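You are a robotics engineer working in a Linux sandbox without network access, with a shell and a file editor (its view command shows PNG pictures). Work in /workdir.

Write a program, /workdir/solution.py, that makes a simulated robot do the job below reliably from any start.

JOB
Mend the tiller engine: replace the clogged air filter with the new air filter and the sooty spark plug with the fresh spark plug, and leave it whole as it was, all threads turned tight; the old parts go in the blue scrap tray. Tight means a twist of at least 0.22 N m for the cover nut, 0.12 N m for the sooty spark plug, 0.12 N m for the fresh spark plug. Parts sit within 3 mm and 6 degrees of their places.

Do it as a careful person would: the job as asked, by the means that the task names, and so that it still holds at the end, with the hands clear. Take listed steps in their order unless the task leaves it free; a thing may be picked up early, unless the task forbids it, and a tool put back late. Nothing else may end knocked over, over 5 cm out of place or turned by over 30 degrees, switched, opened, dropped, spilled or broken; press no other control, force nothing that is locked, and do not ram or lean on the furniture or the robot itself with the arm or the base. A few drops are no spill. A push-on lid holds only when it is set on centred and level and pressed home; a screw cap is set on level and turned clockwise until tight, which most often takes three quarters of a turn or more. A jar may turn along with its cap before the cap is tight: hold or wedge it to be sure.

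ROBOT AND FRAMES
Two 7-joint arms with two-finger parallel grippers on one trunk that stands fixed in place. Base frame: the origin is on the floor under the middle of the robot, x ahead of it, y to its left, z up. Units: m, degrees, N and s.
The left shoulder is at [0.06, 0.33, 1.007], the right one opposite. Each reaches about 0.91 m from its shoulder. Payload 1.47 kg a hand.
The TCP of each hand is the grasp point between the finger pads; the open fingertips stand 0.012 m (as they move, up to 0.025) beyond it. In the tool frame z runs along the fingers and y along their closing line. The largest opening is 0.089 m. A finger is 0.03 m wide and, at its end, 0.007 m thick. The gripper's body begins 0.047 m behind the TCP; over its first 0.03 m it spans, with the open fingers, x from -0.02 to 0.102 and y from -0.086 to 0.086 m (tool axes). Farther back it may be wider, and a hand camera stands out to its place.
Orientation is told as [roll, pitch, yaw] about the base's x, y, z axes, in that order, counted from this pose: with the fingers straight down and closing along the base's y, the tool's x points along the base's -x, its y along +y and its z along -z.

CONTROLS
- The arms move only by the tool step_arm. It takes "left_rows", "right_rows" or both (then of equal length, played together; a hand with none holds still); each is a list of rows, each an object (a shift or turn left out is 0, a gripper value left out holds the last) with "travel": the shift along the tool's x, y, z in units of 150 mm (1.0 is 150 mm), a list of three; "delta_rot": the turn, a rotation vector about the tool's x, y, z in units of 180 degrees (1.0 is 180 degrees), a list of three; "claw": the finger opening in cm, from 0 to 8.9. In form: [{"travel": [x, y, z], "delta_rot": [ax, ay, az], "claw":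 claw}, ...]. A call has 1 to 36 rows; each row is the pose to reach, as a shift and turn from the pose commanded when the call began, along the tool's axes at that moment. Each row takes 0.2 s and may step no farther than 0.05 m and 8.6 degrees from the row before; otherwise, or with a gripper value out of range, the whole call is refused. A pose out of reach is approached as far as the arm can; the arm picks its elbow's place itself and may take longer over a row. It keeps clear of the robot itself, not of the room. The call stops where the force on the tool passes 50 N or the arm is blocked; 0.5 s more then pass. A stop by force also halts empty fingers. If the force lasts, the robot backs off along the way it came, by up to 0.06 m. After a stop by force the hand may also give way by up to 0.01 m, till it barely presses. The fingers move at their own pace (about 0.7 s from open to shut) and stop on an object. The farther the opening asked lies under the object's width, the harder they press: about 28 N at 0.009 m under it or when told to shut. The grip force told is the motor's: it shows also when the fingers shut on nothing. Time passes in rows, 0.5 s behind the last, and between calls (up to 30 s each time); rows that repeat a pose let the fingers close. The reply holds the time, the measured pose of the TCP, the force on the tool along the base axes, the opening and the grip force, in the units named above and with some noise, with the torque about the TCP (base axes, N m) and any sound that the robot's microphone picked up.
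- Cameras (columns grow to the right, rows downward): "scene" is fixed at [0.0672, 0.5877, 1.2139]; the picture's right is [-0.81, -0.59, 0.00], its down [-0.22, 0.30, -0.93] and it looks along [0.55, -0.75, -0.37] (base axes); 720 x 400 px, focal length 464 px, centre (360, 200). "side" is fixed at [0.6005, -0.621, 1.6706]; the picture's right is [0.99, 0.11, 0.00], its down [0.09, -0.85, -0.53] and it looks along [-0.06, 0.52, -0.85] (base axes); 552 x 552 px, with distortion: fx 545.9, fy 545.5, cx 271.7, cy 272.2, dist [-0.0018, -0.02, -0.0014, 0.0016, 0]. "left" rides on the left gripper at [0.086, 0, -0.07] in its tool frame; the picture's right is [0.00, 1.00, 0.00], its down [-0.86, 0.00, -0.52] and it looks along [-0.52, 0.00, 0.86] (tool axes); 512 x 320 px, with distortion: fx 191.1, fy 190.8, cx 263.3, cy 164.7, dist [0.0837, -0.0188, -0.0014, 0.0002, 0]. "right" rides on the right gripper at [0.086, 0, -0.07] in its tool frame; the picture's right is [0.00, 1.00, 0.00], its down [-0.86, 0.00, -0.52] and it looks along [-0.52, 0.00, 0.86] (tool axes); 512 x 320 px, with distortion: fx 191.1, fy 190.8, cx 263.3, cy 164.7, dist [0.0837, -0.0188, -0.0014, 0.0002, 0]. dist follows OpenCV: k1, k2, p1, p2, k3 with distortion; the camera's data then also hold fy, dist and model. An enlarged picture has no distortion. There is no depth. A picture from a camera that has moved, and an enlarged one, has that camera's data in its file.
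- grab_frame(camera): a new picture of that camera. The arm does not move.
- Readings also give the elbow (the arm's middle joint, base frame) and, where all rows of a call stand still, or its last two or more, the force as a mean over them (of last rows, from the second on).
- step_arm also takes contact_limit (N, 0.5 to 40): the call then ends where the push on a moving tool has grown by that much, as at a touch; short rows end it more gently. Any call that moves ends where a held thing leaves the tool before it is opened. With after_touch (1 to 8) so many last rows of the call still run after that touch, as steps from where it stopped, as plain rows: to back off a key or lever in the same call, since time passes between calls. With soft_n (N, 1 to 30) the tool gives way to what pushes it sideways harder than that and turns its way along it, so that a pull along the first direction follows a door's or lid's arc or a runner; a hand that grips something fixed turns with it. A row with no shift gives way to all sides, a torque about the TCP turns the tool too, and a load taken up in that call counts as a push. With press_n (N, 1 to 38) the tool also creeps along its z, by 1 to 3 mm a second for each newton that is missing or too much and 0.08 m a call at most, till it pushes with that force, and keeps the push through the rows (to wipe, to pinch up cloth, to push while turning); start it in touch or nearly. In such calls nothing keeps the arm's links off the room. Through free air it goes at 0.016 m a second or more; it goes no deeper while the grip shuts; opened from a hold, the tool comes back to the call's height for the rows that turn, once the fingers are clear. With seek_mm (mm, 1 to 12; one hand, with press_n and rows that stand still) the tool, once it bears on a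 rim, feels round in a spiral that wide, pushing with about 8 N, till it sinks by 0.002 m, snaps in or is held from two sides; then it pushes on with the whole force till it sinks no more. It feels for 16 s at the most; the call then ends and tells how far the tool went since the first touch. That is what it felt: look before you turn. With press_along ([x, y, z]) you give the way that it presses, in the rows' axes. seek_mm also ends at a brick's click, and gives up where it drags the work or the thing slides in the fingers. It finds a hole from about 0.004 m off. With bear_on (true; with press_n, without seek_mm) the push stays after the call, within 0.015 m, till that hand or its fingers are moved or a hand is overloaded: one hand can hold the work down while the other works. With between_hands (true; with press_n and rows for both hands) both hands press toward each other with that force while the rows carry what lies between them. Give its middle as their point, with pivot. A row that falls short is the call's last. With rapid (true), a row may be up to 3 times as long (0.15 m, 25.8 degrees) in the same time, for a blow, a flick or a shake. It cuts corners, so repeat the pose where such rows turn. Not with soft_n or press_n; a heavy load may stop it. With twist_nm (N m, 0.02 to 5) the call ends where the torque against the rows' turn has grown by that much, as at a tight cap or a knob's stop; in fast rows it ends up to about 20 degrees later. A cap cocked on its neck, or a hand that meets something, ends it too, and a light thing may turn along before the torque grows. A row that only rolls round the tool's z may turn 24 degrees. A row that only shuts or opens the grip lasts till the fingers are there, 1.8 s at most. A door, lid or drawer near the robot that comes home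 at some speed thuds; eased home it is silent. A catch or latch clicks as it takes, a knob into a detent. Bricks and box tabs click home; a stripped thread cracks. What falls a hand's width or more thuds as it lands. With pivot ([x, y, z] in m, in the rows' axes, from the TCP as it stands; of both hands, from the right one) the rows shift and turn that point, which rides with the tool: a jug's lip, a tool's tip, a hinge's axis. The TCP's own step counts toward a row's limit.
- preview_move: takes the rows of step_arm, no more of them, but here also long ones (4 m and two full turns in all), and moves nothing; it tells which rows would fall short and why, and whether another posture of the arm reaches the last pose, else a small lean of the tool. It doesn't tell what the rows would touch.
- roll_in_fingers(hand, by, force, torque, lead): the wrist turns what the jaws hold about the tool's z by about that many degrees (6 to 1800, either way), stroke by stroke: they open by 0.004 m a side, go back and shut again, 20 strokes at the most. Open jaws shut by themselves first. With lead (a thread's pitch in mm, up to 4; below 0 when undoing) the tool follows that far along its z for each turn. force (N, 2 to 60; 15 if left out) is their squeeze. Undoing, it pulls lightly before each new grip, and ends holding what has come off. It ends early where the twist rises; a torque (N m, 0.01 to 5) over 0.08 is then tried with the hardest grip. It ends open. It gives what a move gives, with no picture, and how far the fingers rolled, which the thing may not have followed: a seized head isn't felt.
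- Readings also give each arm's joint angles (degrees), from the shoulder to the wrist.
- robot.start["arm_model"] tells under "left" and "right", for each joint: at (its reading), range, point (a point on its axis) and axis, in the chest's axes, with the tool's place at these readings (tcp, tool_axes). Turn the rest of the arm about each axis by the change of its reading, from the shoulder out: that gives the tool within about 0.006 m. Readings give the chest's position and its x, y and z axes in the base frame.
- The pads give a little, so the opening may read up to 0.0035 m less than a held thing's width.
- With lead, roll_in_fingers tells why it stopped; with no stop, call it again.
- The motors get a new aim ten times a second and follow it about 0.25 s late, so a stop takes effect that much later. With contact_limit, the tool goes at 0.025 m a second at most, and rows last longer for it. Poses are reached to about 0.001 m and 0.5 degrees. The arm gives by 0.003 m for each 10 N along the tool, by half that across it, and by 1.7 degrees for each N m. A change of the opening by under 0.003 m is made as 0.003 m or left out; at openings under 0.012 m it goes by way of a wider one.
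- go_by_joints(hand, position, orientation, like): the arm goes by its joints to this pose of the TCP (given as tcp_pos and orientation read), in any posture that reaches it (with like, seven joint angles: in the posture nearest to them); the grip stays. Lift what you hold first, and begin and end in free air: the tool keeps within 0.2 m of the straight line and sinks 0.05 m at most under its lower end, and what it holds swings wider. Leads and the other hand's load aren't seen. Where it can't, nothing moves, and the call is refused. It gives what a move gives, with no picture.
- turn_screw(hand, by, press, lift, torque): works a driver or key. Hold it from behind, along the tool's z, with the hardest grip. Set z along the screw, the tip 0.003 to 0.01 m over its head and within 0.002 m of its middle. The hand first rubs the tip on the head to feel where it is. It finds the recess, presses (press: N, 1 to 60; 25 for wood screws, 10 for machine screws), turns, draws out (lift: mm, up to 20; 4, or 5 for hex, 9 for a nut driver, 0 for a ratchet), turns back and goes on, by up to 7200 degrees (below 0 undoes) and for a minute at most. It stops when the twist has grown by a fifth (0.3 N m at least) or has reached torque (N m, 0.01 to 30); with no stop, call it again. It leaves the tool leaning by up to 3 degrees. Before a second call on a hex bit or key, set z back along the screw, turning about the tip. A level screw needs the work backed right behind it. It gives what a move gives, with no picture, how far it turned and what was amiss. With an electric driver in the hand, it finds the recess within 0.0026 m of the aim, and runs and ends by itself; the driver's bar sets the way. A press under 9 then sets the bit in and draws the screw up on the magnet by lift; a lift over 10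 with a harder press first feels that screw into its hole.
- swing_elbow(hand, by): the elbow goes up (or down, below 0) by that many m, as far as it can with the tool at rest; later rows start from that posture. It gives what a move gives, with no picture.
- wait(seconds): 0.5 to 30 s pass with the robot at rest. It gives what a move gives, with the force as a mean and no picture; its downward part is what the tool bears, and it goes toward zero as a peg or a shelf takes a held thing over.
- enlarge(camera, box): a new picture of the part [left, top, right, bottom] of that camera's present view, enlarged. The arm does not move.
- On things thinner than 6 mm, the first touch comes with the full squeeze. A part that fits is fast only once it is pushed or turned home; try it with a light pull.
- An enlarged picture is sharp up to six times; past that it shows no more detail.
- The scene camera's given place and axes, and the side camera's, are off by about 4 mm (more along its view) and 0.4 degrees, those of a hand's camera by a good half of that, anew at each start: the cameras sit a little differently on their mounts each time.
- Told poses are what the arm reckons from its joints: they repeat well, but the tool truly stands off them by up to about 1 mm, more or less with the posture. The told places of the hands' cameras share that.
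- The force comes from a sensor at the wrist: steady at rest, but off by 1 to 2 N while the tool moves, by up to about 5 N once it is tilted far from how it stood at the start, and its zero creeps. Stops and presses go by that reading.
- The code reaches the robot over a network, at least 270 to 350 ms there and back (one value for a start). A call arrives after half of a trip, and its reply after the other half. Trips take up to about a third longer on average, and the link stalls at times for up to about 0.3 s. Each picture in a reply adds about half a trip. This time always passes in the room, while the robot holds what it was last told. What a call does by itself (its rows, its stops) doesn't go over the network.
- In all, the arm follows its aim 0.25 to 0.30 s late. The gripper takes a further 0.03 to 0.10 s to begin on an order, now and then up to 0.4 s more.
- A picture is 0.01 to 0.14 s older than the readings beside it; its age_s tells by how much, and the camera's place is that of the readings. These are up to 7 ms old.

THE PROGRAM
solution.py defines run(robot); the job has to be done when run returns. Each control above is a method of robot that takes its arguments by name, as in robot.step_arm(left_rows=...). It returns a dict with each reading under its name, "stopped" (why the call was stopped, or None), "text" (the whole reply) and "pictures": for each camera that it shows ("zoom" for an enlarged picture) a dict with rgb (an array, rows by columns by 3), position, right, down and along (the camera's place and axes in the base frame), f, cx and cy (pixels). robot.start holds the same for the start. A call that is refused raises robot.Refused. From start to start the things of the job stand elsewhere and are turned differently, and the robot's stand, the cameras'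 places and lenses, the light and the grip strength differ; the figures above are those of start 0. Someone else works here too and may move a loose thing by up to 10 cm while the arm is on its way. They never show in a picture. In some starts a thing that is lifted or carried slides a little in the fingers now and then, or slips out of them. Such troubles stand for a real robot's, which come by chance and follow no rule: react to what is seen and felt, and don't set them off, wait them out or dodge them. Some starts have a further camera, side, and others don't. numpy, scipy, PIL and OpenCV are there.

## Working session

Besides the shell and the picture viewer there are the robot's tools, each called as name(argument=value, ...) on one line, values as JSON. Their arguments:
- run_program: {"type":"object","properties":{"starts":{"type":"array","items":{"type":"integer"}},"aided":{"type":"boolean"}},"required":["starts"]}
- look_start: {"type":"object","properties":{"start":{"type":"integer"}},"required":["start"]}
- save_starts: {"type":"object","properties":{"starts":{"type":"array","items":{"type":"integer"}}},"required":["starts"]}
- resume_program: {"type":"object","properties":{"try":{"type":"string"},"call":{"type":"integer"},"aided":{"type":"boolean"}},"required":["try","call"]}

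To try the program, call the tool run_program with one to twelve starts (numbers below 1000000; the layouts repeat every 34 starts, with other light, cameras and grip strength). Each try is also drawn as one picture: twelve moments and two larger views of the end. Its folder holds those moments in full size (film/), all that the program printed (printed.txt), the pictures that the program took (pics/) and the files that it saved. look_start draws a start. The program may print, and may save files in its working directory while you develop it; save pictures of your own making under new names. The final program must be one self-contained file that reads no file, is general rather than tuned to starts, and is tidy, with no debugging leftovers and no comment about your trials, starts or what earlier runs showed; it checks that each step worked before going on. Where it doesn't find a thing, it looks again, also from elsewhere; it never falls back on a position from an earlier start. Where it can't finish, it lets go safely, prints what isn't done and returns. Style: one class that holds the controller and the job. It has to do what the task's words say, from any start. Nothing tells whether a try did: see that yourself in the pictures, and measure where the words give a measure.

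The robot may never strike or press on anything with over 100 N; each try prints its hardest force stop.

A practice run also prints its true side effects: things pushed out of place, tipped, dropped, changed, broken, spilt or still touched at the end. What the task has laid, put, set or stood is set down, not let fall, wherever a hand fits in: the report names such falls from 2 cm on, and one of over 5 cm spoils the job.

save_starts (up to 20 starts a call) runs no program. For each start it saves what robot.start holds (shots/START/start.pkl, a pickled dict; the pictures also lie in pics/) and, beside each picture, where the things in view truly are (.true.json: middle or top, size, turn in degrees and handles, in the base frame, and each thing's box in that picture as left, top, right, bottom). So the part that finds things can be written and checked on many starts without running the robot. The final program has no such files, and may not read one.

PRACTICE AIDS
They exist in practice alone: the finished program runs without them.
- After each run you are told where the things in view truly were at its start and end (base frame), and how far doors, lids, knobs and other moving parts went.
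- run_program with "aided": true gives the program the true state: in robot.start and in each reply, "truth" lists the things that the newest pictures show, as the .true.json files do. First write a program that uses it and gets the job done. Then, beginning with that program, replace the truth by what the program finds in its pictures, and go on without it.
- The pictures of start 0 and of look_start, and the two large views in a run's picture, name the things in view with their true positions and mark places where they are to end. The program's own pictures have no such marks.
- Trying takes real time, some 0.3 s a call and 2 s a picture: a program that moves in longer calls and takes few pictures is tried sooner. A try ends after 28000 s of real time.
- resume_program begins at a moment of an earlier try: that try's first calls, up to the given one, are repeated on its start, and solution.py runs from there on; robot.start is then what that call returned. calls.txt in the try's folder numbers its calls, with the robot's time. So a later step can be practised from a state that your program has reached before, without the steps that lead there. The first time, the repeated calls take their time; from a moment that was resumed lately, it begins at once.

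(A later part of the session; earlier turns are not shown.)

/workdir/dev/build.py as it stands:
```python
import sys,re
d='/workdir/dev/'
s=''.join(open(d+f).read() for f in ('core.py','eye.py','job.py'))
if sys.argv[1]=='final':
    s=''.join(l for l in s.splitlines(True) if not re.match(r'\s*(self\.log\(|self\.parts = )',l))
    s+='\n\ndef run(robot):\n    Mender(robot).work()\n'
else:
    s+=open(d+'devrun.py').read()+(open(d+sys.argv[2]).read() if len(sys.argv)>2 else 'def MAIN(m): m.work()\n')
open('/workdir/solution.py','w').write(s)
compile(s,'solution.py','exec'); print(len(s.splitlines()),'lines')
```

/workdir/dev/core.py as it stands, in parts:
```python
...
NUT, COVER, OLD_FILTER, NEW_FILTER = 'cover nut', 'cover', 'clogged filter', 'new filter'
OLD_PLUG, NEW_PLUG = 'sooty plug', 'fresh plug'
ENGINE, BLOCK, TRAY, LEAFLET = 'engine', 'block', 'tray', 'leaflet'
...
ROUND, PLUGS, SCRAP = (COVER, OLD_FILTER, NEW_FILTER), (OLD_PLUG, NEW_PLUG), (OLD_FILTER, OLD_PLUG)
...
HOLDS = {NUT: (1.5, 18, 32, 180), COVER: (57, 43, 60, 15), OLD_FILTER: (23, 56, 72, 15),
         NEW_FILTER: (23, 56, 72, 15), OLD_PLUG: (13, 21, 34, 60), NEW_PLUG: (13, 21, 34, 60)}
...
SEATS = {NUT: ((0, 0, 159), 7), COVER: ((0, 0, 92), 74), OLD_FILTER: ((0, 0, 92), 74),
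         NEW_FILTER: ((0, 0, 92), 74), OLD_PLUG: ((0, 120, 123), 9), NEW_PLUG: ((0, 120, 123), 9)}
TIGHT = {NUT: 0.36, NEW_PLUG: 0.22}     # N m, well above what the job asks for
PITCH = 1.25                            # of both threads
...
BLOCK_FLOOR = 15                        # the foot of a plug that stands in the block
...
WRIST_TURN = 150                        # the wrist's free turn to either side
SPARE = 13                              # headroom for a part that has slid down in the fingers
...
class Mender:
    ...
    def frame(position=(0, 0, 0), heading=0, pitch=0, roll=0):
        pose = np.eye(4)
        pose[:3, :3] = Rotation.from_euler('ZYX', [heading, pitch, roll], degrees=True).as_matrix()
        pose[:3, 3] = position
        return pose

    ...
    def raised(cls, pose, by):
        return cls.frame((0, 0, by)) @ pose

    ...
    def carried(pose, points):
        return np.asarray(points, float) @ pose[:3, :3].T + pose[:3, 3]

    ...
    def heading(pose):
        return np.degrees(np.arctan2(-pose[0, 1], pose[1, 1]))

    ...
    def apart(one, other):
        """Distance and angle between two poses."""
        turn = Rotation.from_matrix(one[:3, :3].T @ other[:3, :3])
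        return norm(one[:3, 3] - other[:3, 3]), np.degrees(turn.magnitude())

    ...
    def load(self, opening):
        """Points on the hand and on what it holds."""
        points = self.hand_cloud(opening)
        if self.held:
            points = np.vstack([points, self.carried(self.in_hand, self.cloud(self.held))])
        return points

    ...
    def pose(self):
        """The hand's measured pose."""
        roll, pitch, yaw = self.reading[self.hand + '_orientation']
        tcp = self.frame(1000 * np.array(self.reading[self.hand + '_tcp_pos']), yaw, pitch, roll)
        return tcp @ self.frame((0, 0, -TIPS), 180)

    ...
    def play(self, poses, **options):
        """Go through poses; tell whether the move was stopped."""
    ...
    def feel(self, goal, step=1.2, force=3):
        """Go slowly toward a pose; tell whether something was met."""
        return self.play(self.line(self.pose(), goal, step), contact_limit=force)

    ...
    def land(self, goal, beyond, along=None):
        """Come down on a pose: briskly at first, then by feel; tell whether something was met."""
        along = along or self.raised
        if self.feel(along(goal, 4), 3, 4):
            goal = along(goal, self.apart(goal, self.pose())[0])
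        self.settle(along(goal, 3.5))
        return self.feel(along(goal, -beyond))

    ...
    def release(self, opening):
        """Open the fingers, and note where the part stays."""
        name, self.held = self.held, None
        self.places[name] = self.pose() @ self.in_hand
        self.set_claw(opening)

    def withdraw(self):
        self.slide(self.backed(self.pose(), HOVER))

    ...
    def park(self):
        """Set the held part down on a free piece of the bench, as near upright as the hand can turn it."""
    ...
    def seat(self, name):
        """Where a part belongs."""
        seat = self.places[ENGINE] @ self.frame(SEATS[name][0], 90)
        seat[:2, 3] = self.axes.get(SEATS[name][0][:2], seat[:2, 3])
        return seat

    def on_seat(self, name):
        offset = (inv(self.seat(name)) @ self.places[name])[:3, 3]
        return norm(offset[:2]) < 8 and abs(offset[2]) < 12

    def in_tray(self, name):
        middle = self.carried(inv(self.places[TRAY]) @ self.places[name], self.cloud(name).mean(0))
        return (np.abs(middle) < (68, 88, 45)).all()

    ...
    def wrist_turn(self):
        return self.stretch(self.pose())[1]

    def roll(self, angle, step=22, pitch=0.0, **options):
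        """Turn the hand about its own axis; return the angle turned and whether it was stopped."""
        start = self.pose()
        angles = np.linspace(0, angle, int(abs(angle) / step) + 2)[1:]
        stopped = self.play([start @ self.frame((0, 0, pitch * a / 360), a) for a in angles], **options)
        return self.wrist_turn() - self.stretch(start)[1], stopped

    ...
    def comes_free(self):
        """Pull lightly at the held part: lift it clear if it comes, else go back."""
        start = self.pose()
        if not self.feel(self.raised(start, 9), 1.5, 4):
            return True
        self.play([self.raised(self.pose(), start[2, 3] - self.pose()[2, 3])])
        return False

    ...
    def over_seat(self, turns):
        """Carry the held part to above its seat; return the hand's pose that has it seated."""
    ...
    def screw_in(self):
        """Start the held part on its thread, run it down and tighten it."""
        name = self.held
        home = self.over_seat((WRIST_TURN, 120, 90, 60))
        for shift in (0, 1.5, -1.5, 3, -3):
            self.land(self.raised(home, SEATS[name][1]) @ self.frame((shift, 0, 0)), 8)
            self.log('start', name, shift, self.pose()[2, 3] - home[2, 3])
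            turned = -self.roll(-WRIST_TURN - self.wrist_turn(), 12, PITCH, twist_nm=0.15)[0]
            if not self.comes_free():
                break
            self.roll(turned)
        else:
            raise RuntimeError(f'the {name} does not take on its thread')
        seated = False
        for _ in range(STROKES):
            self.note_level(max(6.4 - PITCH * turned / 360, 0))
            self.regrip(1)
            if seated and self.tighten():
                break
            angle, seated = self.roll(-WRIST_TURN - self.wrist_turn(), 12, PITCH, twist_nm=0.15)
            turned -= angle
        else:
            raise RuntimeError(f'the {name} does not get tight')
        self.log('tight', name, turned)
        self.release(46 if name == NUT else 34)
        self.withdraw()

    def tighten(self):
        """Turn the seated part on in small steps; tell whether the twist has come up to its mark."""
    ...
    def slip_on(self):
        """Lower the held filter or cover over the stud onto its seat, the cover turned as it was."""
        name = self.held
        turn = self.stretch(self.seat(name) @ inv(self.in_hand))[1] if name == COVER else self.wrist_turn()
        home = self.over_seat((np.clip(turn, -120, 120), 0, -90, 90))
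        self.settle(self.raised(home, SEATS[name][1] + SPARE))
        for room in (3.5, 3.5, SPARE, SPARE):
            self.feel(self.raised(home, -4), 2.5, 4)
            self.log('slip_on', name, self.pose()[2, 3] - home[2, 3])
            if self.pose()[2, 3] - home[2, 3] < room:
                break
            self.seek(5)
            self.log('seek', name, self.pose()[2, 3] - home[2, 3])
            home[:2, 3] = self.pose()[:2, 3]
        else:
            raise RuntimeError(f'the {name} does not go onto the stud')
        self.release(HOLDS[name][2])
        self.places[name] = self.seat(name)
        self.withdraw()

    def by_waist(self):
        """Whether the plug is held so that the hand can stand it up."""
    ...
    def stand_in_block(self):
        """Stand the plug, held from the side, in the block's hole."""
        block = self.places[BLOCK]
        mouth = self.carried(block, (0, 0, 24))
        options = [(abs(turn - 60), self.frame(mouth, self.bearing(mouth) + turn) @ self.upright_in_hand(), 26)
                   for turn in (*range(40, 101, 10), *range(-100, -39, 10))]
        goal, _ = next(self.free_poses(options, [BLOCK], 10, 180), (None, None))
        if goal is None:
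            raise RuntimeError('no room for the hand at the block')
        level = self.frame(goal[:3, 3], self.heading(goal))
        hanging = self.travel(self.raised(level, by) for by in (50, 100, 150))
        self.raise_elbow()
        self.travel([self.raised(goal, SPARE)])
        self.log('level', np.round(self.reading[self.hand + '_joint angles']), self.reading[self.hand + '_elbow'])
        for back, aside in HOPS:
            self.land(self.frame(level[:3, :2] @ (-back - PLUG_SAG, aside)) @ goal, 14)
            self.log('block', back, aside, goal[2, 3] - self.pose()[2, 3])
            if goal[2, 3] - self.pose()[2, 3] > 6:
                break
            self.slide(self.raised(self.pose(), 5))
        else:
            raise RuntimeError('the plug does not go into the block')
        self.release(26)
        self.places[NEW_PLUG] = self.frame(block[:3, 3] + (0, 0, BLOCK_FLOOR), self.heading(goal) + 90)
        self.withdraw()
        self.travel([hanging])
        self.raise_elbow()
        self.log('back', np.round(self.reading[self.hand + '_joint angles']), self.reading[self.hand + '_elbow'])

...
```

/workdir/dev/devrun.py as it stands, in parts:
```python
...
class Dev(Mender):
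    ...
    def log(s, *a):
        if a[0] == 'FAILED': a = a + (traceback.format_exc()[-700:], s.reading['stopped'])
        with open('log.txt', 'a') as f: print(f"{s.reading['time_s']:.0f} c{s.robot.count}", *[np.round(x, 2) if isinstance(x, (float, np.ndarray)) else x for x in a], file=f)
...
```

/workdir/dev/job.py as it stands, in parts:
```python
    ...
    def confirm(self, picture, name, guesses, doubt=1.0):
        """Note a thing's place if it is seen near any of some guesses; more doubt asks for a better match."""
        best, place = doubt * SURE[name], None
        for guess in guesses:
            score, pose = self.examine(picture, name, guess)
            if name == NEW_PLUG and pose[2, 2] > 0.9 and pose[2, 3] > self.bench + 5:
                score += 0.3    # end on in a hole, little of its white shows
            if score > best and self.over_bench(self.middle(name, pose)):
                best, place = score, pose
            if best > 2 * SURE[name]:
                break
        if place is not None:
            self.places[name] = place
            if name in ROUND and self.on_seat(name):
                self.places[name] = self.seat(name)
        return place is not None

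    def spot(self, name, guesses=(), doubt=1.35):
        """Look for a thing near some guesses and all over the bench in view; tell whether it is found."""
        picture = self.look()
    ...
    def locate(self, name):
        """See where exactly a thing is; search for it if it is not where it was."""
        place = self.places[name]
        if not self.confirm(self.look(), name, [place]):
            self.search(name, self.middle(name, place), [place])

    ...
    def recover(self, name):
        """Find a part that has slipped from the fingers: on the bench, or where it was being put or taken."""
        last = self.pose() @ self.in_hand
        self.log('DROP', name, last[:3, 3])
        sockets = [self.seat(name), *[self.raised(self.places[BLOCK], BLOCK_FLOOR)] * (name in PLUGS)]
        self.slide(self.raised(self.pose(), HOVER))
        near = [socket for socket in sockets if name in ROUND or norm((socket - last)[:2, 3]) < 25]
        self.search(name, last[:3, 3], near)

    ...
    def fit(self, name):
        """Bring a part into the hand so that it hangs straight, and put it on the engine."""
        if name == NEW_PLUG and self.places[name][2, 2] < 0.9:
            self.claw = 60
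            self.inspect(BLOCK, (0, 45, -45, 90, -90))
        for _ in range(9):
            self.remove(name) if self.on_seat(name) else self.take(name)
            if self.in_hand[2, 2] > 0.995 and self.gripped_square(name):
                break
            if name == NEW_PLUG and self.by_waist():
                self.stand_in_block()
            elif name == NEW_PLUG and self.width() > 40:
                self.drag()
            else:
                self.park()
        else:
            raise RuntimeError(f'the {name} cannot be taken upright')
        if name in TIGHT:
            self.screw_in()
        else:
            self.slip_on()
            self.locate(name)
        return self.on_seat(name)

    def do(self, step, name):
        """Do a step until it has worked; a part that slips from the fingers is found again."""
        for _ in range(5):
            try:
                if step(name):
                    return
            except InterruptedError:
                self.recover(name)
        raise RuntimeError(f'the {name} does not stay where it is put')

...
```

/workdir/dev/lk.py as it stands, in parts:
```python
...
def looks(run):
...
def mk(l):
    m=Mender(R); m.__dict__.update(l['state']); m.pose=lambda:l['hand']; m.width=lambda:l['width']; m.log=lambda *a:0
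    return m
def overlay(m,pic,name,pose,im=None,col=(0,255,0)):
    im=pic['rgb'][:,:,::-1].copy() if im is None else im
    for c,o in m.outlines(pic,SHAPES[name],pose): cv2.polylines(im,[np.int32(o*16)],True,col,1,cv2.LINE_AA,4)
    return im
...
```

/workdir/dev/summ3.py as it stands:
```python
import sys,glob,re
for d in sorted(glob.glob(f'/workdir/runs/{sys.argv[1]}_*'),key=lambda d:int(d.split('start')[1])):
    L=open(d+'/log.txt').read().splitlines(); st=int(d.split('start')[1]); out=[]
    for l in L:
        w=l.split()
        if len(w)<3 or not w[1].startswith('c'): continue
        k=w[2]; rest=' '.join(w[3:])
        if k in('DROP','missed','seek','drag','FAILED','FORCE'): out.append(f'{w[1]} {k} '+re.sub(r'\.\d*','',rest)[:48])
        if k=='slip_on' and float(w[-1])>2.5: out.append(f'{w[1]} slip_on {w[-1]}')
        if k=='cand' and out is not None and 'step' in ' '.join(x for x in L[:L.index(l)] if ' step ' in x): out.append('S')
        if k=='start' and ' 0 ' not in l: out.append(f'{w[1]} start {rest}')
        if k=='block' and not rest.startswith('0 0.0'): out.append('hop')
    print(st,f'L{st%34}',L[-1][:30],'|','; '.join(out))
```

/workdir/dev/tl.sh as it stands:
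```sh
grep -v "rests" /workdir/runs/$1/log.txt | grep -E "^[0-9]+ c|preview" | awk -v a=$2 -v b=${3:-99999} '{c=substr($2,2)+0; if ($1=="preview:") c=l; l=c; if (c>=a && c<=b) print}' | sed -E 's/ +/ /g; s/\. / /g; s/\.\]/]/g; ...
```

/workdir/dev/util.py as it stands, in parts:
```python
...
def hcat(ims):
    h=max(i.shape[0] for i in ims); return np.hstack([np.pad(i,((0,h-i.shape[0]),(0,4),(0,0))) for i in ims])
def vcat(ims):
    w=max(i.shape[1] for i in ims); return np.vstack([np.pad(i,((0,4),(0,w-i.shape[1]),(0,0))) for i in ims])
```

run_program(starts=[104,105,106,107,108,109,110,111,112,113,114,115])

```text
start 104: the program ran to its end; ended at 888 s after 512 calls; force stops 0; side effects: none; picture: runs/034_start104/film.png
truly, at the start (base frame, m): new air filter middle [0.735, -0.227, 0.764], turned 100.0 degrees; air cleaner cover middle [0.6, -0.132, 0.865], turned -90.0 degrees; fresh spark plug middle [0.706, -0.149, 0.749], turned -75.0 degrees; cover nut middle [0.6, -0.132, 0.909], turned -90.0 degrees; sooty spark plug middle [0.6, -0.012, 0.895], turned -90.0 degrees; blue scrap tray top [0.61, 0.22, 0.744], turned -90.0 degrees
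truly, at the end (base frame, m): new air filter middle [0.599, -0.133, 0.856], turned 112.0 degrees; air cleaner cover middle [0.599, -0.132, 0.865], turned -90.0 degrees; fresh spark plug middle [0.6, -0.012, 0.895], turned -60.0 degrees; cover nut middle [0.6, -0.132, 0.909], turned -103.0 degrees; clogged air filter middle [0.643, 0.167, 0.768], turned -58.0 degrees; sooty spark plug middle [0.584, 0.218, 0.753], turned 121.0 degrees; blue scrap tray top [0.61, 0.22, 0.744], turned -90.0 degrees; scrap tray middle [0.61, 0.22, 0.755], turned -90.0 degrees
The engine is mended.

start 105: the program ran to its end; ended at 948 s after 511 calls; force stops 0; side effects: none; picture: runs/034_start105/film.png
truly, at the start (base frame, m): new air filter middle [0.73, -0.082, 0.764], turned 175.0 degrees; air cleaner cover middle [0.6, -0.032, 0.865], turned -90.0 degrees; fresh spark plug middle [0.59, -0.257, 0.749], turned 180.0 degrees; cover nut middle [0.6, -0.032, 0.909], turned -90.0 degrees; sooty spark plug middle [0.6, 0.088, 0.895], turned -90.0 degrees; blue scrap tray top [0.61, 0.32, 0.744], turned -90.0 degrees
truly, at the end (base frame, m): new air filter middle [0.6, -0.033, 0.856], turned -171.0 degrees; air cleaner cover middle [0.599, -0.032, 0.865], turned -90.0 degrees; fresh spark plug middle [0.6, 0.088, 0.895], turned -53.0 degrees; cover nut middle [0.6, -0.032, 0.909], turned -102.0 degrees; clogged air filter middle [0.627, 0.26, 0.768], turned -101.0 degrees; sooty spark plug middle [0.581, 0.312, 0.753], turned -57.0 degrees; blue scrap tray top [0.61, 0.32, 0.744], turned -90.0 degrees; scrap tray middle [0.61, 0.32, 0.755], turned -90.0 degrees
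The engine is mended.

start 106: the program ran to its end; ended at 944 s after 499 calls; force stops 0; side effects: none; picture: runs/034_start106/film.png
truly, at the start (base frame, m): new air filter middle [0.74, -0.059, 0.764], turned 98.0 degrees; air cleaner cover middle [0.6, -0.032, 0.865], turned -90.0 degrees; fresh spark plug middle [0.709, -0.237, 0.749], turned -163.0 degrees; cover nut middle [0.6, -0.032, 0.909], turned -90.0 degrees; sooty spark plug middle [0.6, 0.088, 0.895], turned -90.0 degrees; blue scrap tray top [0.61, 0.32, 0.744], turned -90.0 degrees
truly, at the end (base frame, m): new air filter middle [0.6, -0.032, 0.856], turned 111.0 degrees; air cleaner cover middle [0.599, -0.032, 0.865], turned -90.0 degrees; fresh spark plug middle [0.6, 0.088, 0.895], turned -52.0 degrees; cover nut middle [0.6, -0.032, 0.909], turned -98.0 degrees; clogged air filter middle [0.647, 0.267, 0.768], turned -102.0 degrees; sooty spark plug middle [0.587, 0.317, 0.753], turned 124.0 degrees; blue scrap tray top [0.61, 0.32, 0.744], turned -90.0 degrees; scrap tray middle [0.61, 0.32, 0.755], turned -90.0 degrees
The engine is mended.

start 107: the program ran to its end; ended at 884 s after 497 calls; force stops 0; side effects: none; picture: runs/034_start107/film.png
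truly, at the start (base frame, m): new air filter middle [0.569, -0.28, 0.764], turned -43.0 degrees; air cleaner cover middle [0.7, -0.232, 0.865], turned -90.0 degrees; fresh spark plug middle [0.711, -0.316, 0.749], turned -14.0 degrees; cover nut middle [0.7, -0.232, 0.909], turned -90.0 degrees; sooty spark plug middle [0.7, -0.112, 0.895], turned -90.0 degrees; blue scrap tray top [0.71, 0.12, 0.744], turned -90.0 degrees
truly, at the end (base frame, m): new air filter middle [0.7, -0.233, 0.856], turned -40.0 degrees; air cleaner cover middle [0.7, -0.231, 0.865], turned -90.0 degrees; fresh spark plug middle [0.7, -0.112, 0.895], turned -72.0 degrees; cover nut middle [0.7, -0.232, 0.909], turned 62.0 degrees; clogged air filter middle [0.74, 0.099, 0.768], turned -57.0 degrees; sooty spark plug middle [0.676, 0.102, 0.753], turned -71.0 degrees; blue scrap tray top [0.71, 0.12, 0.744], turned -90.0 degrees; scrap tray middle [0.71, 0.12, 0.755], turned -90.0 degrees; leaflet middle [0.987, -0.107, 0.873], turned -107.0 degrees
The engine is mended.

start 108: the program ran to its end; ended at 901 s after 516 calls; force stops 0; side effects: none; picture: runs/034_start108/film.png
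truly, at the start (base frame, m): new air filter middle [0.738, -0.168, 0.764], turned 12.0 degrees; air cleaner cover middle [0.6, -0.132, 0.865], turned -90.0 degrees; fresh spark plug middle [0.549, -0.311, 0.749], turned 100.0 degrees; cover nut middle [0.6, -0.132, 0.909], turned -90.0 degrees; sooty spark plug middle [0.6, -0.012, 0.895], turned -90.0 degrees; blue scrap tray top [0.61, 0.22, 0.744], turned -90.0 degrees
truly, at the end (base frame, m): new air filter middle [0.6, -0.132, 0.856], turned 18.0 degrees; air cleaner cover middle [0.601, -0.132, 0.865], turned -90.0 degrees; fresh spark plug middle [0.6, -0.012, 0.895], turned -60.0 degrees; cover nut middle [0.6, -0.132, 0.909], turned -106.0 degrees; clogged air filter middle [0.64, 0.17, 0.768], turned -60.0 degrees; sooty spark plug middle [0.57, 0.21, 0.753], turned 152.0 degrees; blue scrap tray top [0.61, 0.22, 0.744], turned -90.0 degrees; scrap tray middle [0.61, 0.22, 0.755], turned -90.0 degrees
The engine is mended.

start 109: the program ran to its end; ended at 960 s after 543 calls; force stops 0; side effects: none; picture: runs/034_start109/film.png
truly, at the start (base frame, m): new air filter middle [0.646, -0.163, 0.764], turned 65.0 degrees; air cleaner cover middle [0.6, -0.032, 0.865], turned -90.0 degrees; fresh spark plug middle [0.682, -0.086, 0.749], turned -62.0 degrees; cover nut middle [0.6, -0.032, 0.909], turned -90.0 degrees; sooty spark plug middle [0.6, 0.088, 0.895], turned -90.0 degrees; blue scrap tray top [0.61, 0.32, 0.744], turned -90.0 degrees; scrap tray middle [0.61, 0.32, 0.755], turned -90.0 degrees
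truly, at the end (base frame, m): new air filter middle [0.599, -0.032, 0.856], turned 79.0 degrees; air cleaner cover middle [0.6, -0.033, 0.865], turned -90.0 degrees; fresh spark plug middle [0.61, -0.303, 0.772], turned 123.0 degrees; cover nut middle [0.6, -0.032, 0.909], turned -86.0 degrees; clogged air filter middle [0.647, 0.269, 0.768], turned -106.0 degrees; sooty spark plug middle [0.575, 0.309, 0.753], turned 156.0 degrees; blue scrap tray top [0.61, 0.32, 0.744], turned -90.0 degrees; scrap tray middle [0.61, 0.32, 0.755], turned -90.0 degrees
Stopped: the fresh plug does not take on its thread.
Not done: fit the fresh plug.

start 110: the program ran to its end; ended at 1002 s after 545 calls; force stops 0; side effects: none; picture: runs/034_start110/film.png
truly, at the start (base frame, m): new air filter middle [0.766, -0.09, 0.764], turned -17.0 degrees; air cleaner cover middle [0.6, -0.032, 0.865], turned -90.0 degrees; fresh spark plug middle [0.478, -0.197, 0.749], turned -136.0 degrees; cover nut middle [0.6, -0.032, 0.909], turned -90.0 degrees; sooty spark plug middle [0.6, 0.088, 0.895], turned -90.0 degrees; blue scrap tray top [0.61, 0.32, 0.744], turned -90.0 degrees
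truly, at the end (base frame, m): new air filter middle [0.599, -0.033, 0.856], turned -1.0 degrees; air cleaner cover middle [0.599, -0.032, 0.865], turned -90.0 degrees; fresh spark plug middle [0.6, 0.088, 0.895], turned -47.0 degrees; cover nut middle [0.6, -0.032, 0.909], turned -100.0 degrees; clogged air filter middle [0.627, 0.26, 0.768], turned -100.0 degrees; sooty spark plug middle [0.573, 0.317, 0.753], turned 159.0 degrees; blue scrap tray top [0.61, 0.32, 0.744], turned -90.0 degrees; scrap tray middle [0.61, 0.32, 0.755], turned -90.0 degrees
The engine is mended.

start 111: the program ran to its end; ended at 894 s after 491 calls; force stops 0; side effects: none; picture: runs/034_start111/film.png
truly, at the start (base frame, m): new air filter middle [0.657, -0.174, 0.764], turned -148.0 degrees; air cleaner cover middle [0.6, -0.032, 0.865], turned -90.0 degrees; fresh spark plug middle [0.447, -0.149, 0.749], turned -110.0 degrees; cover nut middle [0.6, -0.032, 0.909], turned -90.0 degrees; sooty spark plug middle [0.6, 0.088, 0.895], turned -90.0 degrees; blue scrap tray top [0.61, 0.32, 0.744], turned -90.0 degrees
truly, at the end (base frame, m): new air filter middle [0.6, -0.032, 0.856], turned -134.0 degrees; air cleaner cover middle [0.6, -0.033, 0.865], turned -90.0 degrees; fresh spark plug middle [0.6, 0.088, 0.895], turned -53.0 degrees; cover nut middle [0.6, -0.032, 0.909], turned -103.0 degrees; clogged air filter middle [0.643, 0.266, 0.768], turned -100.0 degrees; sooty spark plug middle [0.586, 0.314, 0.753], turned 124.0 degrees; blue scrap tray top [0.61, 0.32, 0.744], turned -90.0 degrees; scrap tray middle [0.61, 0.32, 0.755], turned -90.0 degrees; leaflet middle [0.879, 0.025, 0.873], turned -75.0 degrees
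The engine is mended.

start 112: the program ran to its end; ended at 1016 s after 590 calls; force stops 0; side effects: none; picture: runs/034_start112/film.png
truly, at the start (base frame, m): new air filter middle [0.638, -0.231, 0.764], turned -66.0 degrees; air cleaner cover middle [0.6, -0.132, 0.865], turned -90.0 degrees; fresh spark plug middle [0.472, -0.241, 0.749], turned -20.0 degrees; cover nut middle [0.6, -0.132, 0.909], turned -90.0 degrees; sooty spark plug middle [0.6, -0.012, 0.895], turned -90.0 degrees; blue scrap tray top [0.61, 0.22, 0.744], turned -90.0 degrees
truly, at the end (base frame, m): new air filter middle [0.601, -0.132, 0.856], turned -56.0 degrees; air cleaner cover middle [0.6, -0.133, 0.865], turned -26.0 degrees; fresh spark plug middle [0.6, -0.012, 0.895], turned 24.0 degrees; cover nut middle [0.6, -0.132, 0.909], turned -107.0 degrees; clogged air filter middle [0.643, 0.16, 0.768], turned -60.0 degrees; sooty spark plug middle [0.585, 0.213, 0.753], turned 123.0 degrees; blue scrap tray top [0.61, 0.22, 0.744], turned -90.0 degrees; scrap tray middle [0.61, 0.22, 0.755], turned -90.0 degrees; leaflet middle [0.886, -0.037, 0.873], turned -81.0 degrees
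The engine is mended.

start 113: the program ran to its end; ended at 1016 s after 536 calls; force stops 0; side effects: none; picture: runs/034_start113/film.png
truly, at the start (base frame, m): new air filter middle [0.768, -0.177, 0.764], turned -127.0 degrees; air cleaner cover middle [0.6, -0.032, 0.865], turned -90.0 degrees; fresh spark plug middle [0.633, -0.223, 0.749], turned -137.0 degrees; cover nut middle [0.6, -0.032, 0.909], turned -90.0 degrees; sooty spark plug middle [0.6, 0.088, 0.895], turned -90.0 degrees; blue scrap tray top [0.61, 0.32, 0.744], turned -90.0 degrees; scrap tray middle [0.61, 0.32, 0.755], turned -90.0 degrees
truly, at the end (base frame, m): new air filter middle [0.6, -0.032, 0.856], turned -113.0 degrees; air cleaner cover middle [0.599, -0.033, 0.865], turned -90.0 degrees; fresh spark plug middle [0.6, 0.088, 0.895], turned -48.0 degrees; cover nut middle [0.6, -0.032, 0.909], turned -101.0 degrees; clogged air filter middle [0.643, 0.265, 0.768], turned -100.0 degrees; sooty spark plug middle [0.592, 0.307, 0.753], turned -83.0 degrees; blue scrap tray top [0.61, 0.32, 0.744], turned -90.0 degrees; leaflet middle [0.828, 0.187, 0.873], turned -92.0 degrees; scrap tray middle [0.61, 0.32, 0.755], turned -90.0 degrees
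The engine is mended.

start 114: the program ran to its end; ended at 927 s after 520 calls; force stops 0; side effects: none; picture: runs/034_start114/film.png
truly, at the start (base frame, m): new air filter middle [0.622, -0.331, 0.764], turned -66.0 degrees; air cleaner cover middle [0.6, -0.082, 0.865], turned -90.0 degrees; fresh spark plug middle [0.473, -0.07, 0.749], turned -168.0 degrees; cover nut middle [0.6, -0.082, 0.909], turned -90.0 degrees; sooty spark plug middle [0.6, 0.038, 0.895], turned -90.0 degrees; blue scrap tray top [0.61, 0.27, 0.744], turned -90.0 degrees
truly, at the end (base frame, m): new air filter middle [0.599, -0.083, 0.856], turned -41.0 degrees; air cleaner cover middle [0.599, -0.082, 0.865], turned -90.0 degrees; fresh spark plug middle [0.6, 0.038, 0.895], turned -56.0 degrees; cover nut middle [0.6, -0.082, 0.909], turned 75.0 degrees; clogged air filter middle [0.644, 0.213, 0.768], turned -86.0 degrees; sooty spark plug middle [0.589, 0.254, 0.753], turned -87.0 degrees; blue scrap tray top [0.61, 0.27, 0.744], turned -90.0 degrees; scrap tray middle [0.61, 0.27, 0.755], turned -90.0 degrees
The engine is mended.

start 115: the program ran to its end; ended at 946 s after 521 calls; force stops 0; side effects: none; picture: runs/034_start115/film.png
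truly, at the start (base frame, m): new air filter middle [0.481, -0.059, 0.764], turned 71.0 degrees; air cleaner cover middle [0.6, -0.032, 0.865], turned -90.0 degrees; fresh spark plug middle [0.534, -0.211, 0.749], turned -109.0 degrees; cover nut middle [0.6, -0.032, 0.909], turned -90.0 degrees; sooty spark plug middle [0.6, 0.088, 0.895], turned -90.0 degrees; blue scrap tray top [0.61, 0.32, 0.744], turned -90.0 degrees
truly, at the end (base frame, m): new air filter middle [0.601, -0.032, 0.856], turned 67.0 degrees; air cleaner cover middle [0.6, -0.033, 0.865], turned -90.0 degrees; fresh spark plug middle [0.6, 0.088, 0.895], turned -52.0 degrees; cover nut middle [0.6, -0.032, 0.909], turned -98.0 degrees; clogged air filter middle [0.643, 0.265, 0.768], turned -98.0 degrees; sooty spark plug middle [0.585, 0.313, 0.753], turned 125.0 degrees; blue scrap tray top [0.61, 0.32, 0.744], turned -90.0 degrees; scrap tray middle [0.61, 0.32, 0.755], turned -90.0 degrees; leaflet middle [0.903, -0.01, 0.873], turned -77.0 degrees
The engine is mended.
```

```bash
cd /workdir; python dev/summ3.py 034; grep -n " step " runs/034_start109/log.txt | tail -2; sh dev/tl.sh 034_start109 400 700 50 | grep -v "shut 20.[67]"
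```

```text
104 L2 888 c512 END | 
105 L3 948 c511 END | 
106 L4 943 c499 END | hop
107 L5 884 c497 END | c225 slip_on 19.7; c226 seek cover 0
108 L6 901 c516 END | c229 slip_on 19.1; c230 seek cover -0; c418 drag [ 38 -38 0 ] (True, 0, npfloat64(218)) 64
109 L7 960 c543 END | c439 FORCE 1 stopped in row 8 (right hand): the held thing ; c439 DROP fresh plug [ 687 -153 793 ]; S; c509 start fresh plug 1.5 8.9; c517 start fresh plug -1.5 9.1; c526 start fresh plug 3 6.1; c533 start fresh plug -3 12.2; c536 FAILED the fresh plug does not take on its thread Trace
110 L8 1002 c545 END | c225 slip_on 27.8; c226 seek new filter -0; c485 start fresh plug 1.5 8.9; c492 start fresh plug -1.5 9.3; c501 start fresh plug 3 6.6
111 L9 894 c491 END | c223 slip_on 9.2; c224 seek cover -0
112 L10 1016 c590 END | c137 FORCE 0 stopped in row 20 (right hand): the held thing; c137 DROP cover nut [ 633 -365 804]; S; c220 FORCE 1 stopped in row 4 (right hand): the held thing ; c220 DROP cover [ 565 -373 779 ]; S; c448 FORCE 1 stopped in row 8 (right hand): the held thing ; c448 DROP fresh plug [570 -28 909 ]; S; c475 FORCE 1 stopped in row 6 (right hand): the held thing ; c475 DROP fresh plug [ 514 -163 785]; S
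113 L11 1015 c536 END | c253 slip_on 17.0; c254 seek cover -0
114 L12 927 c520 END | c238 FORCE 1 stopped in row 27 (right hand): the held thing; c238 DROP cover nut [ 663 -191 779 ]; S
115 L13 946 c521 END | c416 drag [-27 -47 0 ] (True, 0, npfloat64(257)) 64; hop; hop
106:581 c345 step 6 sooty plug
121:716 c424 step 7 fresh plug
c410 shut 20.9
c413 free sooty plug 2078.71 [599.65 88.66]
c417 see tray 1.09 at [607 319 755] h 0 shift 6.4
c424 see sooty plug 1.54 at [575 309 750] h [ 98 -127] shift 20.5
c424 step 7 fresh plug
c428 see block 2.07 at [ 551 -170 752] h 1 shift 0.7
c432 see fresh plug 0.85 at [683 -85 749] h [ 98 -151] shift 4.4
c437 shut 24.0
c439 FORCE 1 stopped in row 8 (right hand): the held thing left the tool; the commanded pose is now the measured one [] [] ['park', 'set_down', 'trave
c439 DROP fresh plug [ 687.21 -153.55 793 ]
c443 cand fresh plug [0.74, 0.7, 0.68, 0.67]
c444 see fresh plug 1.19 at [ 670 -109 749] h [ 98 -176] shift 11.8
c448 see block 2.1 at [ 551 -169 752] h 0 shift 0.3
c452 see fresh plug 1.01 at [ 669 -109 749] h [ 98 -175] shift 1.2
c457 shut 24.0
c466 see fresh plug 1.23 at [ 614 -297 749] h [98 91] shift 1.2
c473 shut 12.7
c477 level [ -22 35 12 122 82 75 -156] [0.258, -0.399, 1.218]
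c479 block 0 0.0 11.97
c483 back [ 14 14 4 113 -2 52 -58] [0.1789, -0.296, 1.2781]
c487 see fresh plug 0.63 at [ 554 -167 787] h 168 shift 4.2
c493 shut 20.9
c494 low fresh plug [-120 53 0] 75
c500 start fresh plug 0 9.7
c509 start fresh plug 1.5 8.9
c517 start fresh plug -1.5 9.1
c526 start fresh plug 3 6.1
c533 start fresh plug -3 12.2
c536 FAILED the fresh plug does not take on its thread Traceback (most recent call last):
c543 END
```

```bash
cd /workdir; for d in runs/034_*; do echo "== $d"; awk '/ step 7 /{f=1} f' $d/log.txt | grep -E " block | start |see block|787\.\]|78[0-9]\.\]|tight |free" | grep -v rests | sed -E 's/^[0-9]+ //; s/ +/ /g; s/\. / /g; s/\.\]/]/g; s/fresh plug//' | tr '\n' ';' | cut -c1-420; echo; done; grep -h "free sooty" runs/034_*/log.txt | cut -d' ' -f6-
```

```text
== runs/034_start104
c398 see block 2.28 at [ 550 -270 752] h 0 shift 0.3;c437 block 0 0.0 9.94;c445 see  0.87 at [ 551 -270 787] h 159 shift 0.8;c459 start  0 6.8;c508 tight  1790.99;

== runs/034_start105
c427 see block 1.92 at [ 549 -169 752] h 0 shift 0.4;c445 block 0 0.0 7.92;c453 see  0.47 at [ 550 -169 787] h 169 shift 0.8;c462 start  0 6.6;c507 tight  1792.39;

== runs/034_start106
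c404 see block 2.38 at [ 550 -171 751] h 0 shift 1.9;c424 block 0 0.0 1.07;c427 block -1 1.73 10.42;c435 see  0.86 at [ 550 -171 787] h 169 shift 0.0;c448 start  0 6.5;c495 tight  1789.57;

== runs/034_start107
c408 see block 2.12 at [ 652 -370 754] h 0 shift 1.5;c424 block 0 0.0 10.65;c432 see  0.53 at [ 653 -369 789] h 146 shift 1.6;c447 start  0 6.3;c493 tight  1792.37;

== runs/034_start108
c407 see block 2.0 at [ 550 -270 752] h 1 shift 0.3;c444 block 0 0.0 12.31;c452 see  0.79 at [ 550 -270 787] h 158 shift 0.5;c465 start  0 6.3;c512 tight  1792.44;

== runs/034_start109
c428 see block 2.07 at [ 551 -170 752] h 1 shift 0.7;c448 see block 2.1 at [ 551 -169 752] h 0 shift 0.3;c479 block 0 0.0 11.97;c487 see  0.63 at [ 554 -167 787] h 168 shift 4.2;c500 start  0 9.7;c509 start  1.5 8.9;c517 start  -1.5 9.1;c526 start  3 6.1;c533 start  -3 12.2;

== runs/034_start110
c437 see block 1.71 at [ 549 -170 752] h 1 shift 1.1;c458 block 0 0.0 6.53;c466 see  0.4 at [ 552 -168 787] h 175 shift 4.1;c479 start  0 9.5;c485 start  1.5 8.9;c492 start  -1.5 9.3;c501 start  3 6.6;c541 tight  1790.06;

== runs/034_start111
c403 see block 2.34 at [ 550 -170 752] h 0 shift 0.7;c424 block 0 0.0 10.6;c432 see  0.75 at [ 551 -171 787] h 170 shift 1.1;c441 start  0 6.6;c487 tight  1789.5;

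== runs/034_start112
c413 see block 1.89 at [ 549 -270 751] h 0 shift 1.5;c432 block 0 0.0 10.2;c440 see  0.94 at [ 550 -270 787] h 157 shift 1.0;c460 see block 1.87 at [ 550 -270 751] h 0 shift 0.4;c487 see block 1.86 at [ 550 -270 751] h 0 shift 0.3;c509 block 0 0.0 9.68;c517 see  0.78 at [ 551 -270 787] h 158 shift 1.0;c526 start  0 8.0;c586 tight  2008.14;

== runs/034_start113
c442 see block 2.19 at [ 550 -170 752] h 0 shift 0.9;c468 block 0 0.0 9.3;c476 see  0.53 at [ 550 -170 787] h 169 shift 0.5;c492 start  0 6.5;c532 tight  1791.01;

== runs/034_start114
c416 see block 2.09 at [ 551 -220 752] h 0 shift 1.8;c453 block 0 0.0 8.38;c461 see  0.92 at [ 552 -220 787] h 168 shift 1.3;c475 start  0 12.2;c516 tight  1790.82;

== runs/034_start115
c405 see block 2.41 at [ 549 -170 752] h 0 shift 1.2;c444 block 0 0.0 1.01;c451 block -1 1.73 -0.19;c455 block -1 -1.73 9.37;c463 see  0.72 at [ 550 -170 787] h 167 shift 1.3;c476 start  0 6.2;c517 tight  1792.3;

2068.52 [599.99 -12.07]
2078.02 [599.92  87.9 ]
2078.64 [600.12  87.75]
2056.84 [ 700.25 -112.09]
2071.4 [599.98 -11.87]
2078.71 [599.65  88.66]
2075.3 [600.13  87.98]
2079.93 [599.86  87.92]
2067.92 [600.03 -12.09]
2078.43 [599.53  88.06]
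2075.21 [599.82  38.05]
2077.68 [599.9   88.04]
```

```bash
cd /workdir/dev; grep -h "see fresh plug.* 78[0-9]" ../runs/034_start1{09,10,04,05,06,11}/log.txt | cut -d' ' -f2 | tr '\n' ' '; python - <<'E'
from lk import *
ims=[]
for s in (109,110,104,105,106,111):
    l=[l for l in looks(f'034_start{s}') if l['name']==NEW_PLUG and l['pose'][2,2]>0.9][-1]; m=mk(l); pic=load(l['file'])
    im=overlay(m,pic,NEW_PLUG,l['pose']); im=overlay(m,pic,BLOCK,m.places[BLOCK],im,(0,0,255))
    ims.append(im)
cv2.imwrite('m1.png',vcat([hcat(ims[:3]),hcat(ims[3:])]))
E
```

```text
c487 c466 c445 c453 c435 c432 
```

View /workdir/dev/m1.png

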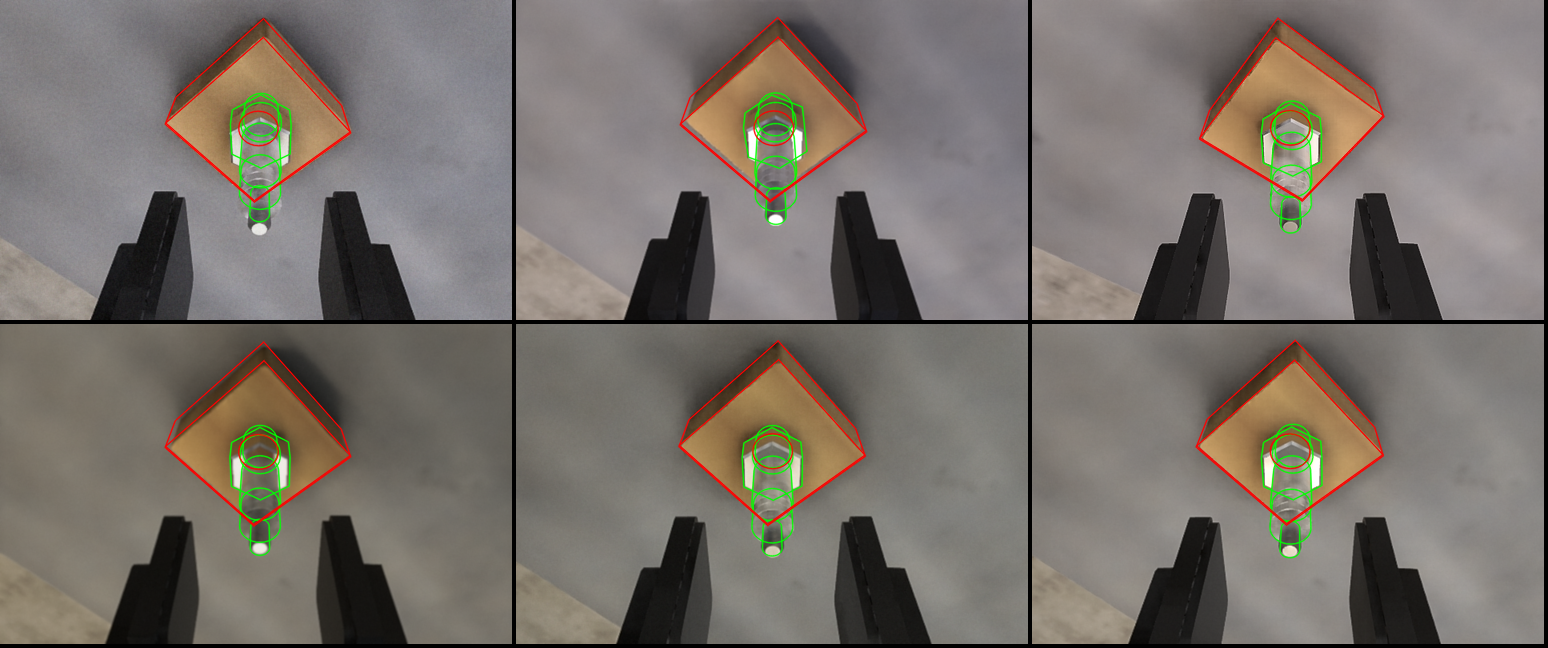

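```bash
cd /workdir/dev; python - <<'E'
c=open('core.py').read(); j=open('job.py').read()
def rep(s,a,b):
    assert s.count(a)==1,(s.count(a),a); return s.replace(a,b)
c=rep(c,'''    def roll(self, angle, step=22, pitch=0.0, **options):
        """Turn the hand about its own axis; return the angle turned and whether it was stopped."""
        start = self.pose()
        angles = np.linspace(0, angle, int(abs(angle) / step) + 2)[1:]
        stopped = self.play([start @ self.frame((0, 0, pitch * a / 360), a) for a in angles], **options)
''','''    def roll(self, angle, step=22, pitch=0.0, ahead=0.0, **options):
        """Turn the hand about its axis, or one ahead of it; return the angle turned and whether it was stopped."""
        start, back = self.pose(), self.frame((-ahead, 0, 0))
        angles = np.linspace(0, angle, int(abs(angle) / step) + 2)[1:]
        stopped = self.play([start @ self.frame((ahead, 0, pitch * a / 360), a) @ back for a in angles], **options)
''')
c=rep(c,'''        """Start the held part on its thread, run it down and tighten it."""
        name = self.held
        home = self.over_seat((WRIST_TURN, 120, 90, 60))
        for shift in (0, 1.5, -1.5, 3, -3):
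            self.land(self.raised(home, SEATS[name][1]) @ self.frame((shift, 0, 0)), 8)
            self.log('start', name, shift, self.pose()[2, 3] - home[2, 3])
            turned = -self.roll(-WRIST_TURN - self.wrist_turn(), 12, PITCH, twist_nm=0.15)[0]
            if not self.comes_free():
                break
            self.roll(turned)
        else:
            raise RuntimeError(f'the {name} does not take on its thread')
''','''        """Start the held part on its thread, run it down and tighten it; tell whether the thread has taken."""
        name = self.held
        home = self.over_seat((WRIST_TURN, 120, 90, 60))
        for ahead in (0, -2, 2, -4, 4):
            self.land(self.raised(home, SEATS[name][1]) @ self.frame((-ahead, 0, 0)), 8)
            self.log('start', name, ahead, self.pose()[2, 3] - home[2, 3])
            turned = -self.roll(-WRIST_TURN - self.wrist_turn(), 12, PITCH, ahead, twist_nm=0.15)[0]
            if not self.comes_free():
                break
            self.roll(turned, ahead=ahead)
        else:
            return False
''')
c=rep(c,'''        self.log('tight', name, turned)
        self.release(46 if name == NUT else 34)
        self.withdraw()
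''','''        self.log('tight', name, turned)
        self.release(46 if name == NUT else 34)
        self.withdraw()
        return True
''')
c=rep(c,'''        """Lower the held filter or cover over the stud onto its seat, the cover turned as it was."""
''','''        """Lower the held filter or cover over the stud, the cover turned as it was; tell whether it is seated."""
''')
c=rep(c,'''        else:
            raise RuntimeError(f'the {name} does not go onto the stud')
        self.release(HOLDS[name][2])
        self.places[name] = self.seat(name)
        self.withdraw()
''','''        else:
            self.feel(self.raised(home, SEATS[name][1] + SPARE), 4, 8)
            return False
        self.release(HOLDS[name][2])
        self.places[name] = self.seat(name)
        self.withdraw()
        self.locate(name)
        return True
''')
c=rep(c,'''    def in_tray(self, name):
''','''    def socket(self):
        """Where a plug stands in the block."""
        return self.raised(self.places[BLOCK], BLOCK_FLOOR)

    def in_tray(self, name):
''')
c=rep(c,'''        block = self.places[BLOCK]
        mouth = self.carried(block, (0, 0, 24))
''','''        mouth = self.carried(self.places[BLOCK], (0, 0, 24))
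''')
c=rep(c,"self.frame(block[:3, 3] + (0, 0, BLOCK_FLOOR), self.heading(goal) + 90)","self.frame(self.socket()[:3, 3], self.heading(goal) + 90)")
j=rep(j,'''                self.places[name] = self.seat(name)
        return place is not None
''','''                self.places[name] = self.seat(name)
            elif name == NEW_PLUG and self.apart(place, self.socket())[0] < 8 and place[2, 2] > 0.9:
                place[:3, 3] = self.socket()[:3, 3]
        return place is not None
''')
j=rep(j,"[self.seat(name), *[self.raised(self.places[BLOCK], BLOCK_FLOOR)] * (name in PLUGS)]","[self.seat(name), *[self.socket()] * (name in PLUGS)]")
j=rep(j,'''        if name in TIGHT:
            self.screw_in()
        else:
            self.slip_on()
            self.locate(name)
        return self.on_seat(name)
''','''        if not (self.screw_in() if name in TIGHT else self.slip_on()):
            self.park()
        return self.on_seat(name)
''')
j=rep(j,"raise RuntimeError(f'the {name} does not stay where it is put')","raise RuntimeError(f'the {name} does not get to its place')")
open('core.py','w').write(c); open('job.py','w').write(j)
E
grep -h " start \| tight " ../runs/034_*/log.txt | grep nut | cut -d' ' -f3- | tr '\n' ';'; grep -h "tighten" ../runs/034_*/log.txt | cut -c1-150 | head -30
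```

```text
start cover nut 0 6.5;tight cover nut 1899.91;start cover nut 0 6.7;tight cover nut 1902.4;start cover nut 0 6.7;tight cover nut 1901.63;start cover nut 0 6.4;tight cover nut 1899.68;start cover nut 0 6.7;tight cover nut 1900.74;start cover nut 0 6.4;tight cover nut 1890.61;start cover nut 0 6.8;tight cover nut 1902.45;start cover nut 0 6.6;tight cover nut 1905.52;start cover nut 0 6.8;tight cover nut 1899.04;start cover nut 0 6.3;tight cover nut 1902.19;start cover nut 0 6.6;tight cover nut 1901.68;start cover nut 0 6.4;tight cover nut 1901.86;542 c318 tighten -8.61 [0.   0.28 0.23 0.25 0.31 0.42] 16.8
882 c508 tighten -1.2 [0.   0.19 0.2  0.21 0.22 0.29] 20.9
620 c341 tighten -8.09 [0.   0.21 0.3  0.25 0.25 0.29 0.31 0.32 0.48] 16.8
942 c507 tighten -2.4 [0.   0.16 0.14 0.15 0.22 0.4 ] 20.9
593 c317 tighten -8.7 [0.   0.23 0.31 0.3  0.24 0.34 0.4 ] 16.8
937 c495 tighten -1.1 [0.   0.19 0.19 0.2  0.2  0.2  0.35] 20.8
567 c328 tighten -9.89 [0.   0.2  0.27 0.3  0.28 0.38 0.38] 16.8
877 c493 tighten -0.81 [0.   0.21 0.19 0.16 0.21 0.28] 20.9
560 c324 tighten -9.41 [0.   0.25 0.2  0.2  0.37 0.41] 16.7
895 c512 tighten -1.0 [0.   0.2  0.21 0.22 0.19 0.32] 20.9
578 c343 tighten -6.11 [0.   0.23 0.21 0.2  0.21 0.4  0.3  0.47] 16.8
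616 c344 tighten -8.5 [0.   0.28 0.29 0.33 0.36 0.33 0.43] 16.8
995 c541 tighten -1.0 [0.   0.22 0.23] 20.9
578 c322 tighten -6.5 [0.   0.26 0.31 0.24 0.31 0.38 0.3  0.43] 16.6
888 c487 tighten -1.3 [0.   0.2  0.21 0.22 0.22 0.22 0.39] 20.7
562 c330 tighten -9.6 [0.   0.26 0.28 0.28 0.29 0.26 0.39 0.44] 16.8
1010 c586 tighten -2.0 [0.   0.15 0.14 0.15 0.23 0.39] 21.2
657 c349 tighten -9.1 [0.   0.2  0.25 0.27 0.33 0.35 0.37 0.49] 16.7
1008 c532 tighten -0.91 [0.   0.2  0.22 0.23] 20.7
592 c335 tighten -10.8 [0.   0.25 0.27 0.35 0.27 0.32 0.39 0.5 ] 16.8
921 c516 tighten -1.0 [0.   0.21 0.21 0.22 0.22 0.23] 20.8
569 c315 tighten -7.89 [0.   0.22 0.26 0.28 0.24 0.35 0.39] 16.8
939 c517 tighten -1.12 [0.   0.21 0.2  0.21 0.21 0.33] 20.6
```

```bash
cd /workdir/dev; sed -i 's/NEW_PLUG: 0.22}/NEW_PLUG: 0.25}/' core.py; awk 'length>120 && !/self.log\(/ {print FILENAME":"FNR": "$0}' core.py eye.py job.py; python build.py final; python - <<'E'
import ast,re
src=open('/workdir/solution.py').read(); t=ast.parse(src)
# unused locals / methods / constants
for f in ast.walk(t):
    if isinstance(f,ast.FunctionDef):
        st={n.id for n in ast.walk(f) if isinstance(n,ast.Name) and isinstance(n.ctx,ast.Store)}|{a.arg for a in f.args.args}
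        ld={n.id for n in ast.walk(f) if isinstance(n,ast.Name) and isinstance(n.ctx,ast.Load)}
        u=st-ld-{'_','self','cls'}
        if u: print(f.name,u)
        if len(re.findall(r'\b'+f.name+r'\b',src))<2: print('unused',f.name)
for n in t.body:
    if isinstance(n,ast.Assign):
        for x in ast.walk(n.targets[0]):
            if isinstance(x,ast.Name) and len(re.findall(r'\b'+x.id+r'\b',src))<2: print('unused const',x.id)
E
```

```text
core.py:235:                 ((-14, pad, tip + 42), (14, pad + 20, tip + 62)), ((-14, pad, tip + 60), (14, (pad + 20 + link) / 2, 90)),
core.py:415:                 return poses if 'every row is in reach' in self.robot.preview_move(**self.rows(sample))['text'] else None
core.py:688:                 options += [(cost + 0.05 * abs(turn) + 3 * (rest + short), way @ pose) for rest, short, pose in attitudes]
core.py:704:             return self.over_bench(goal[:3, 3], 50) and self.within_reach(goal, 175), min(*gaps, 0), np.minimum(gaps, 30).sum()
core.py:721:             attitude = self.frame((0, 0, -self.carried(attitude, load)[:, 2].min()), self.bearing(tray[:3, 3]) + turn) @ attitude
eye.py:109:         parts = {key: cv2.matchTemplate(cv2.warpAffine(maps[key], crop, size, flags=cv2.INTER_NEAREST), layer, cv2.TM_CCORR)
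1416 lines
unused __init__
tighten {'angle'}
```

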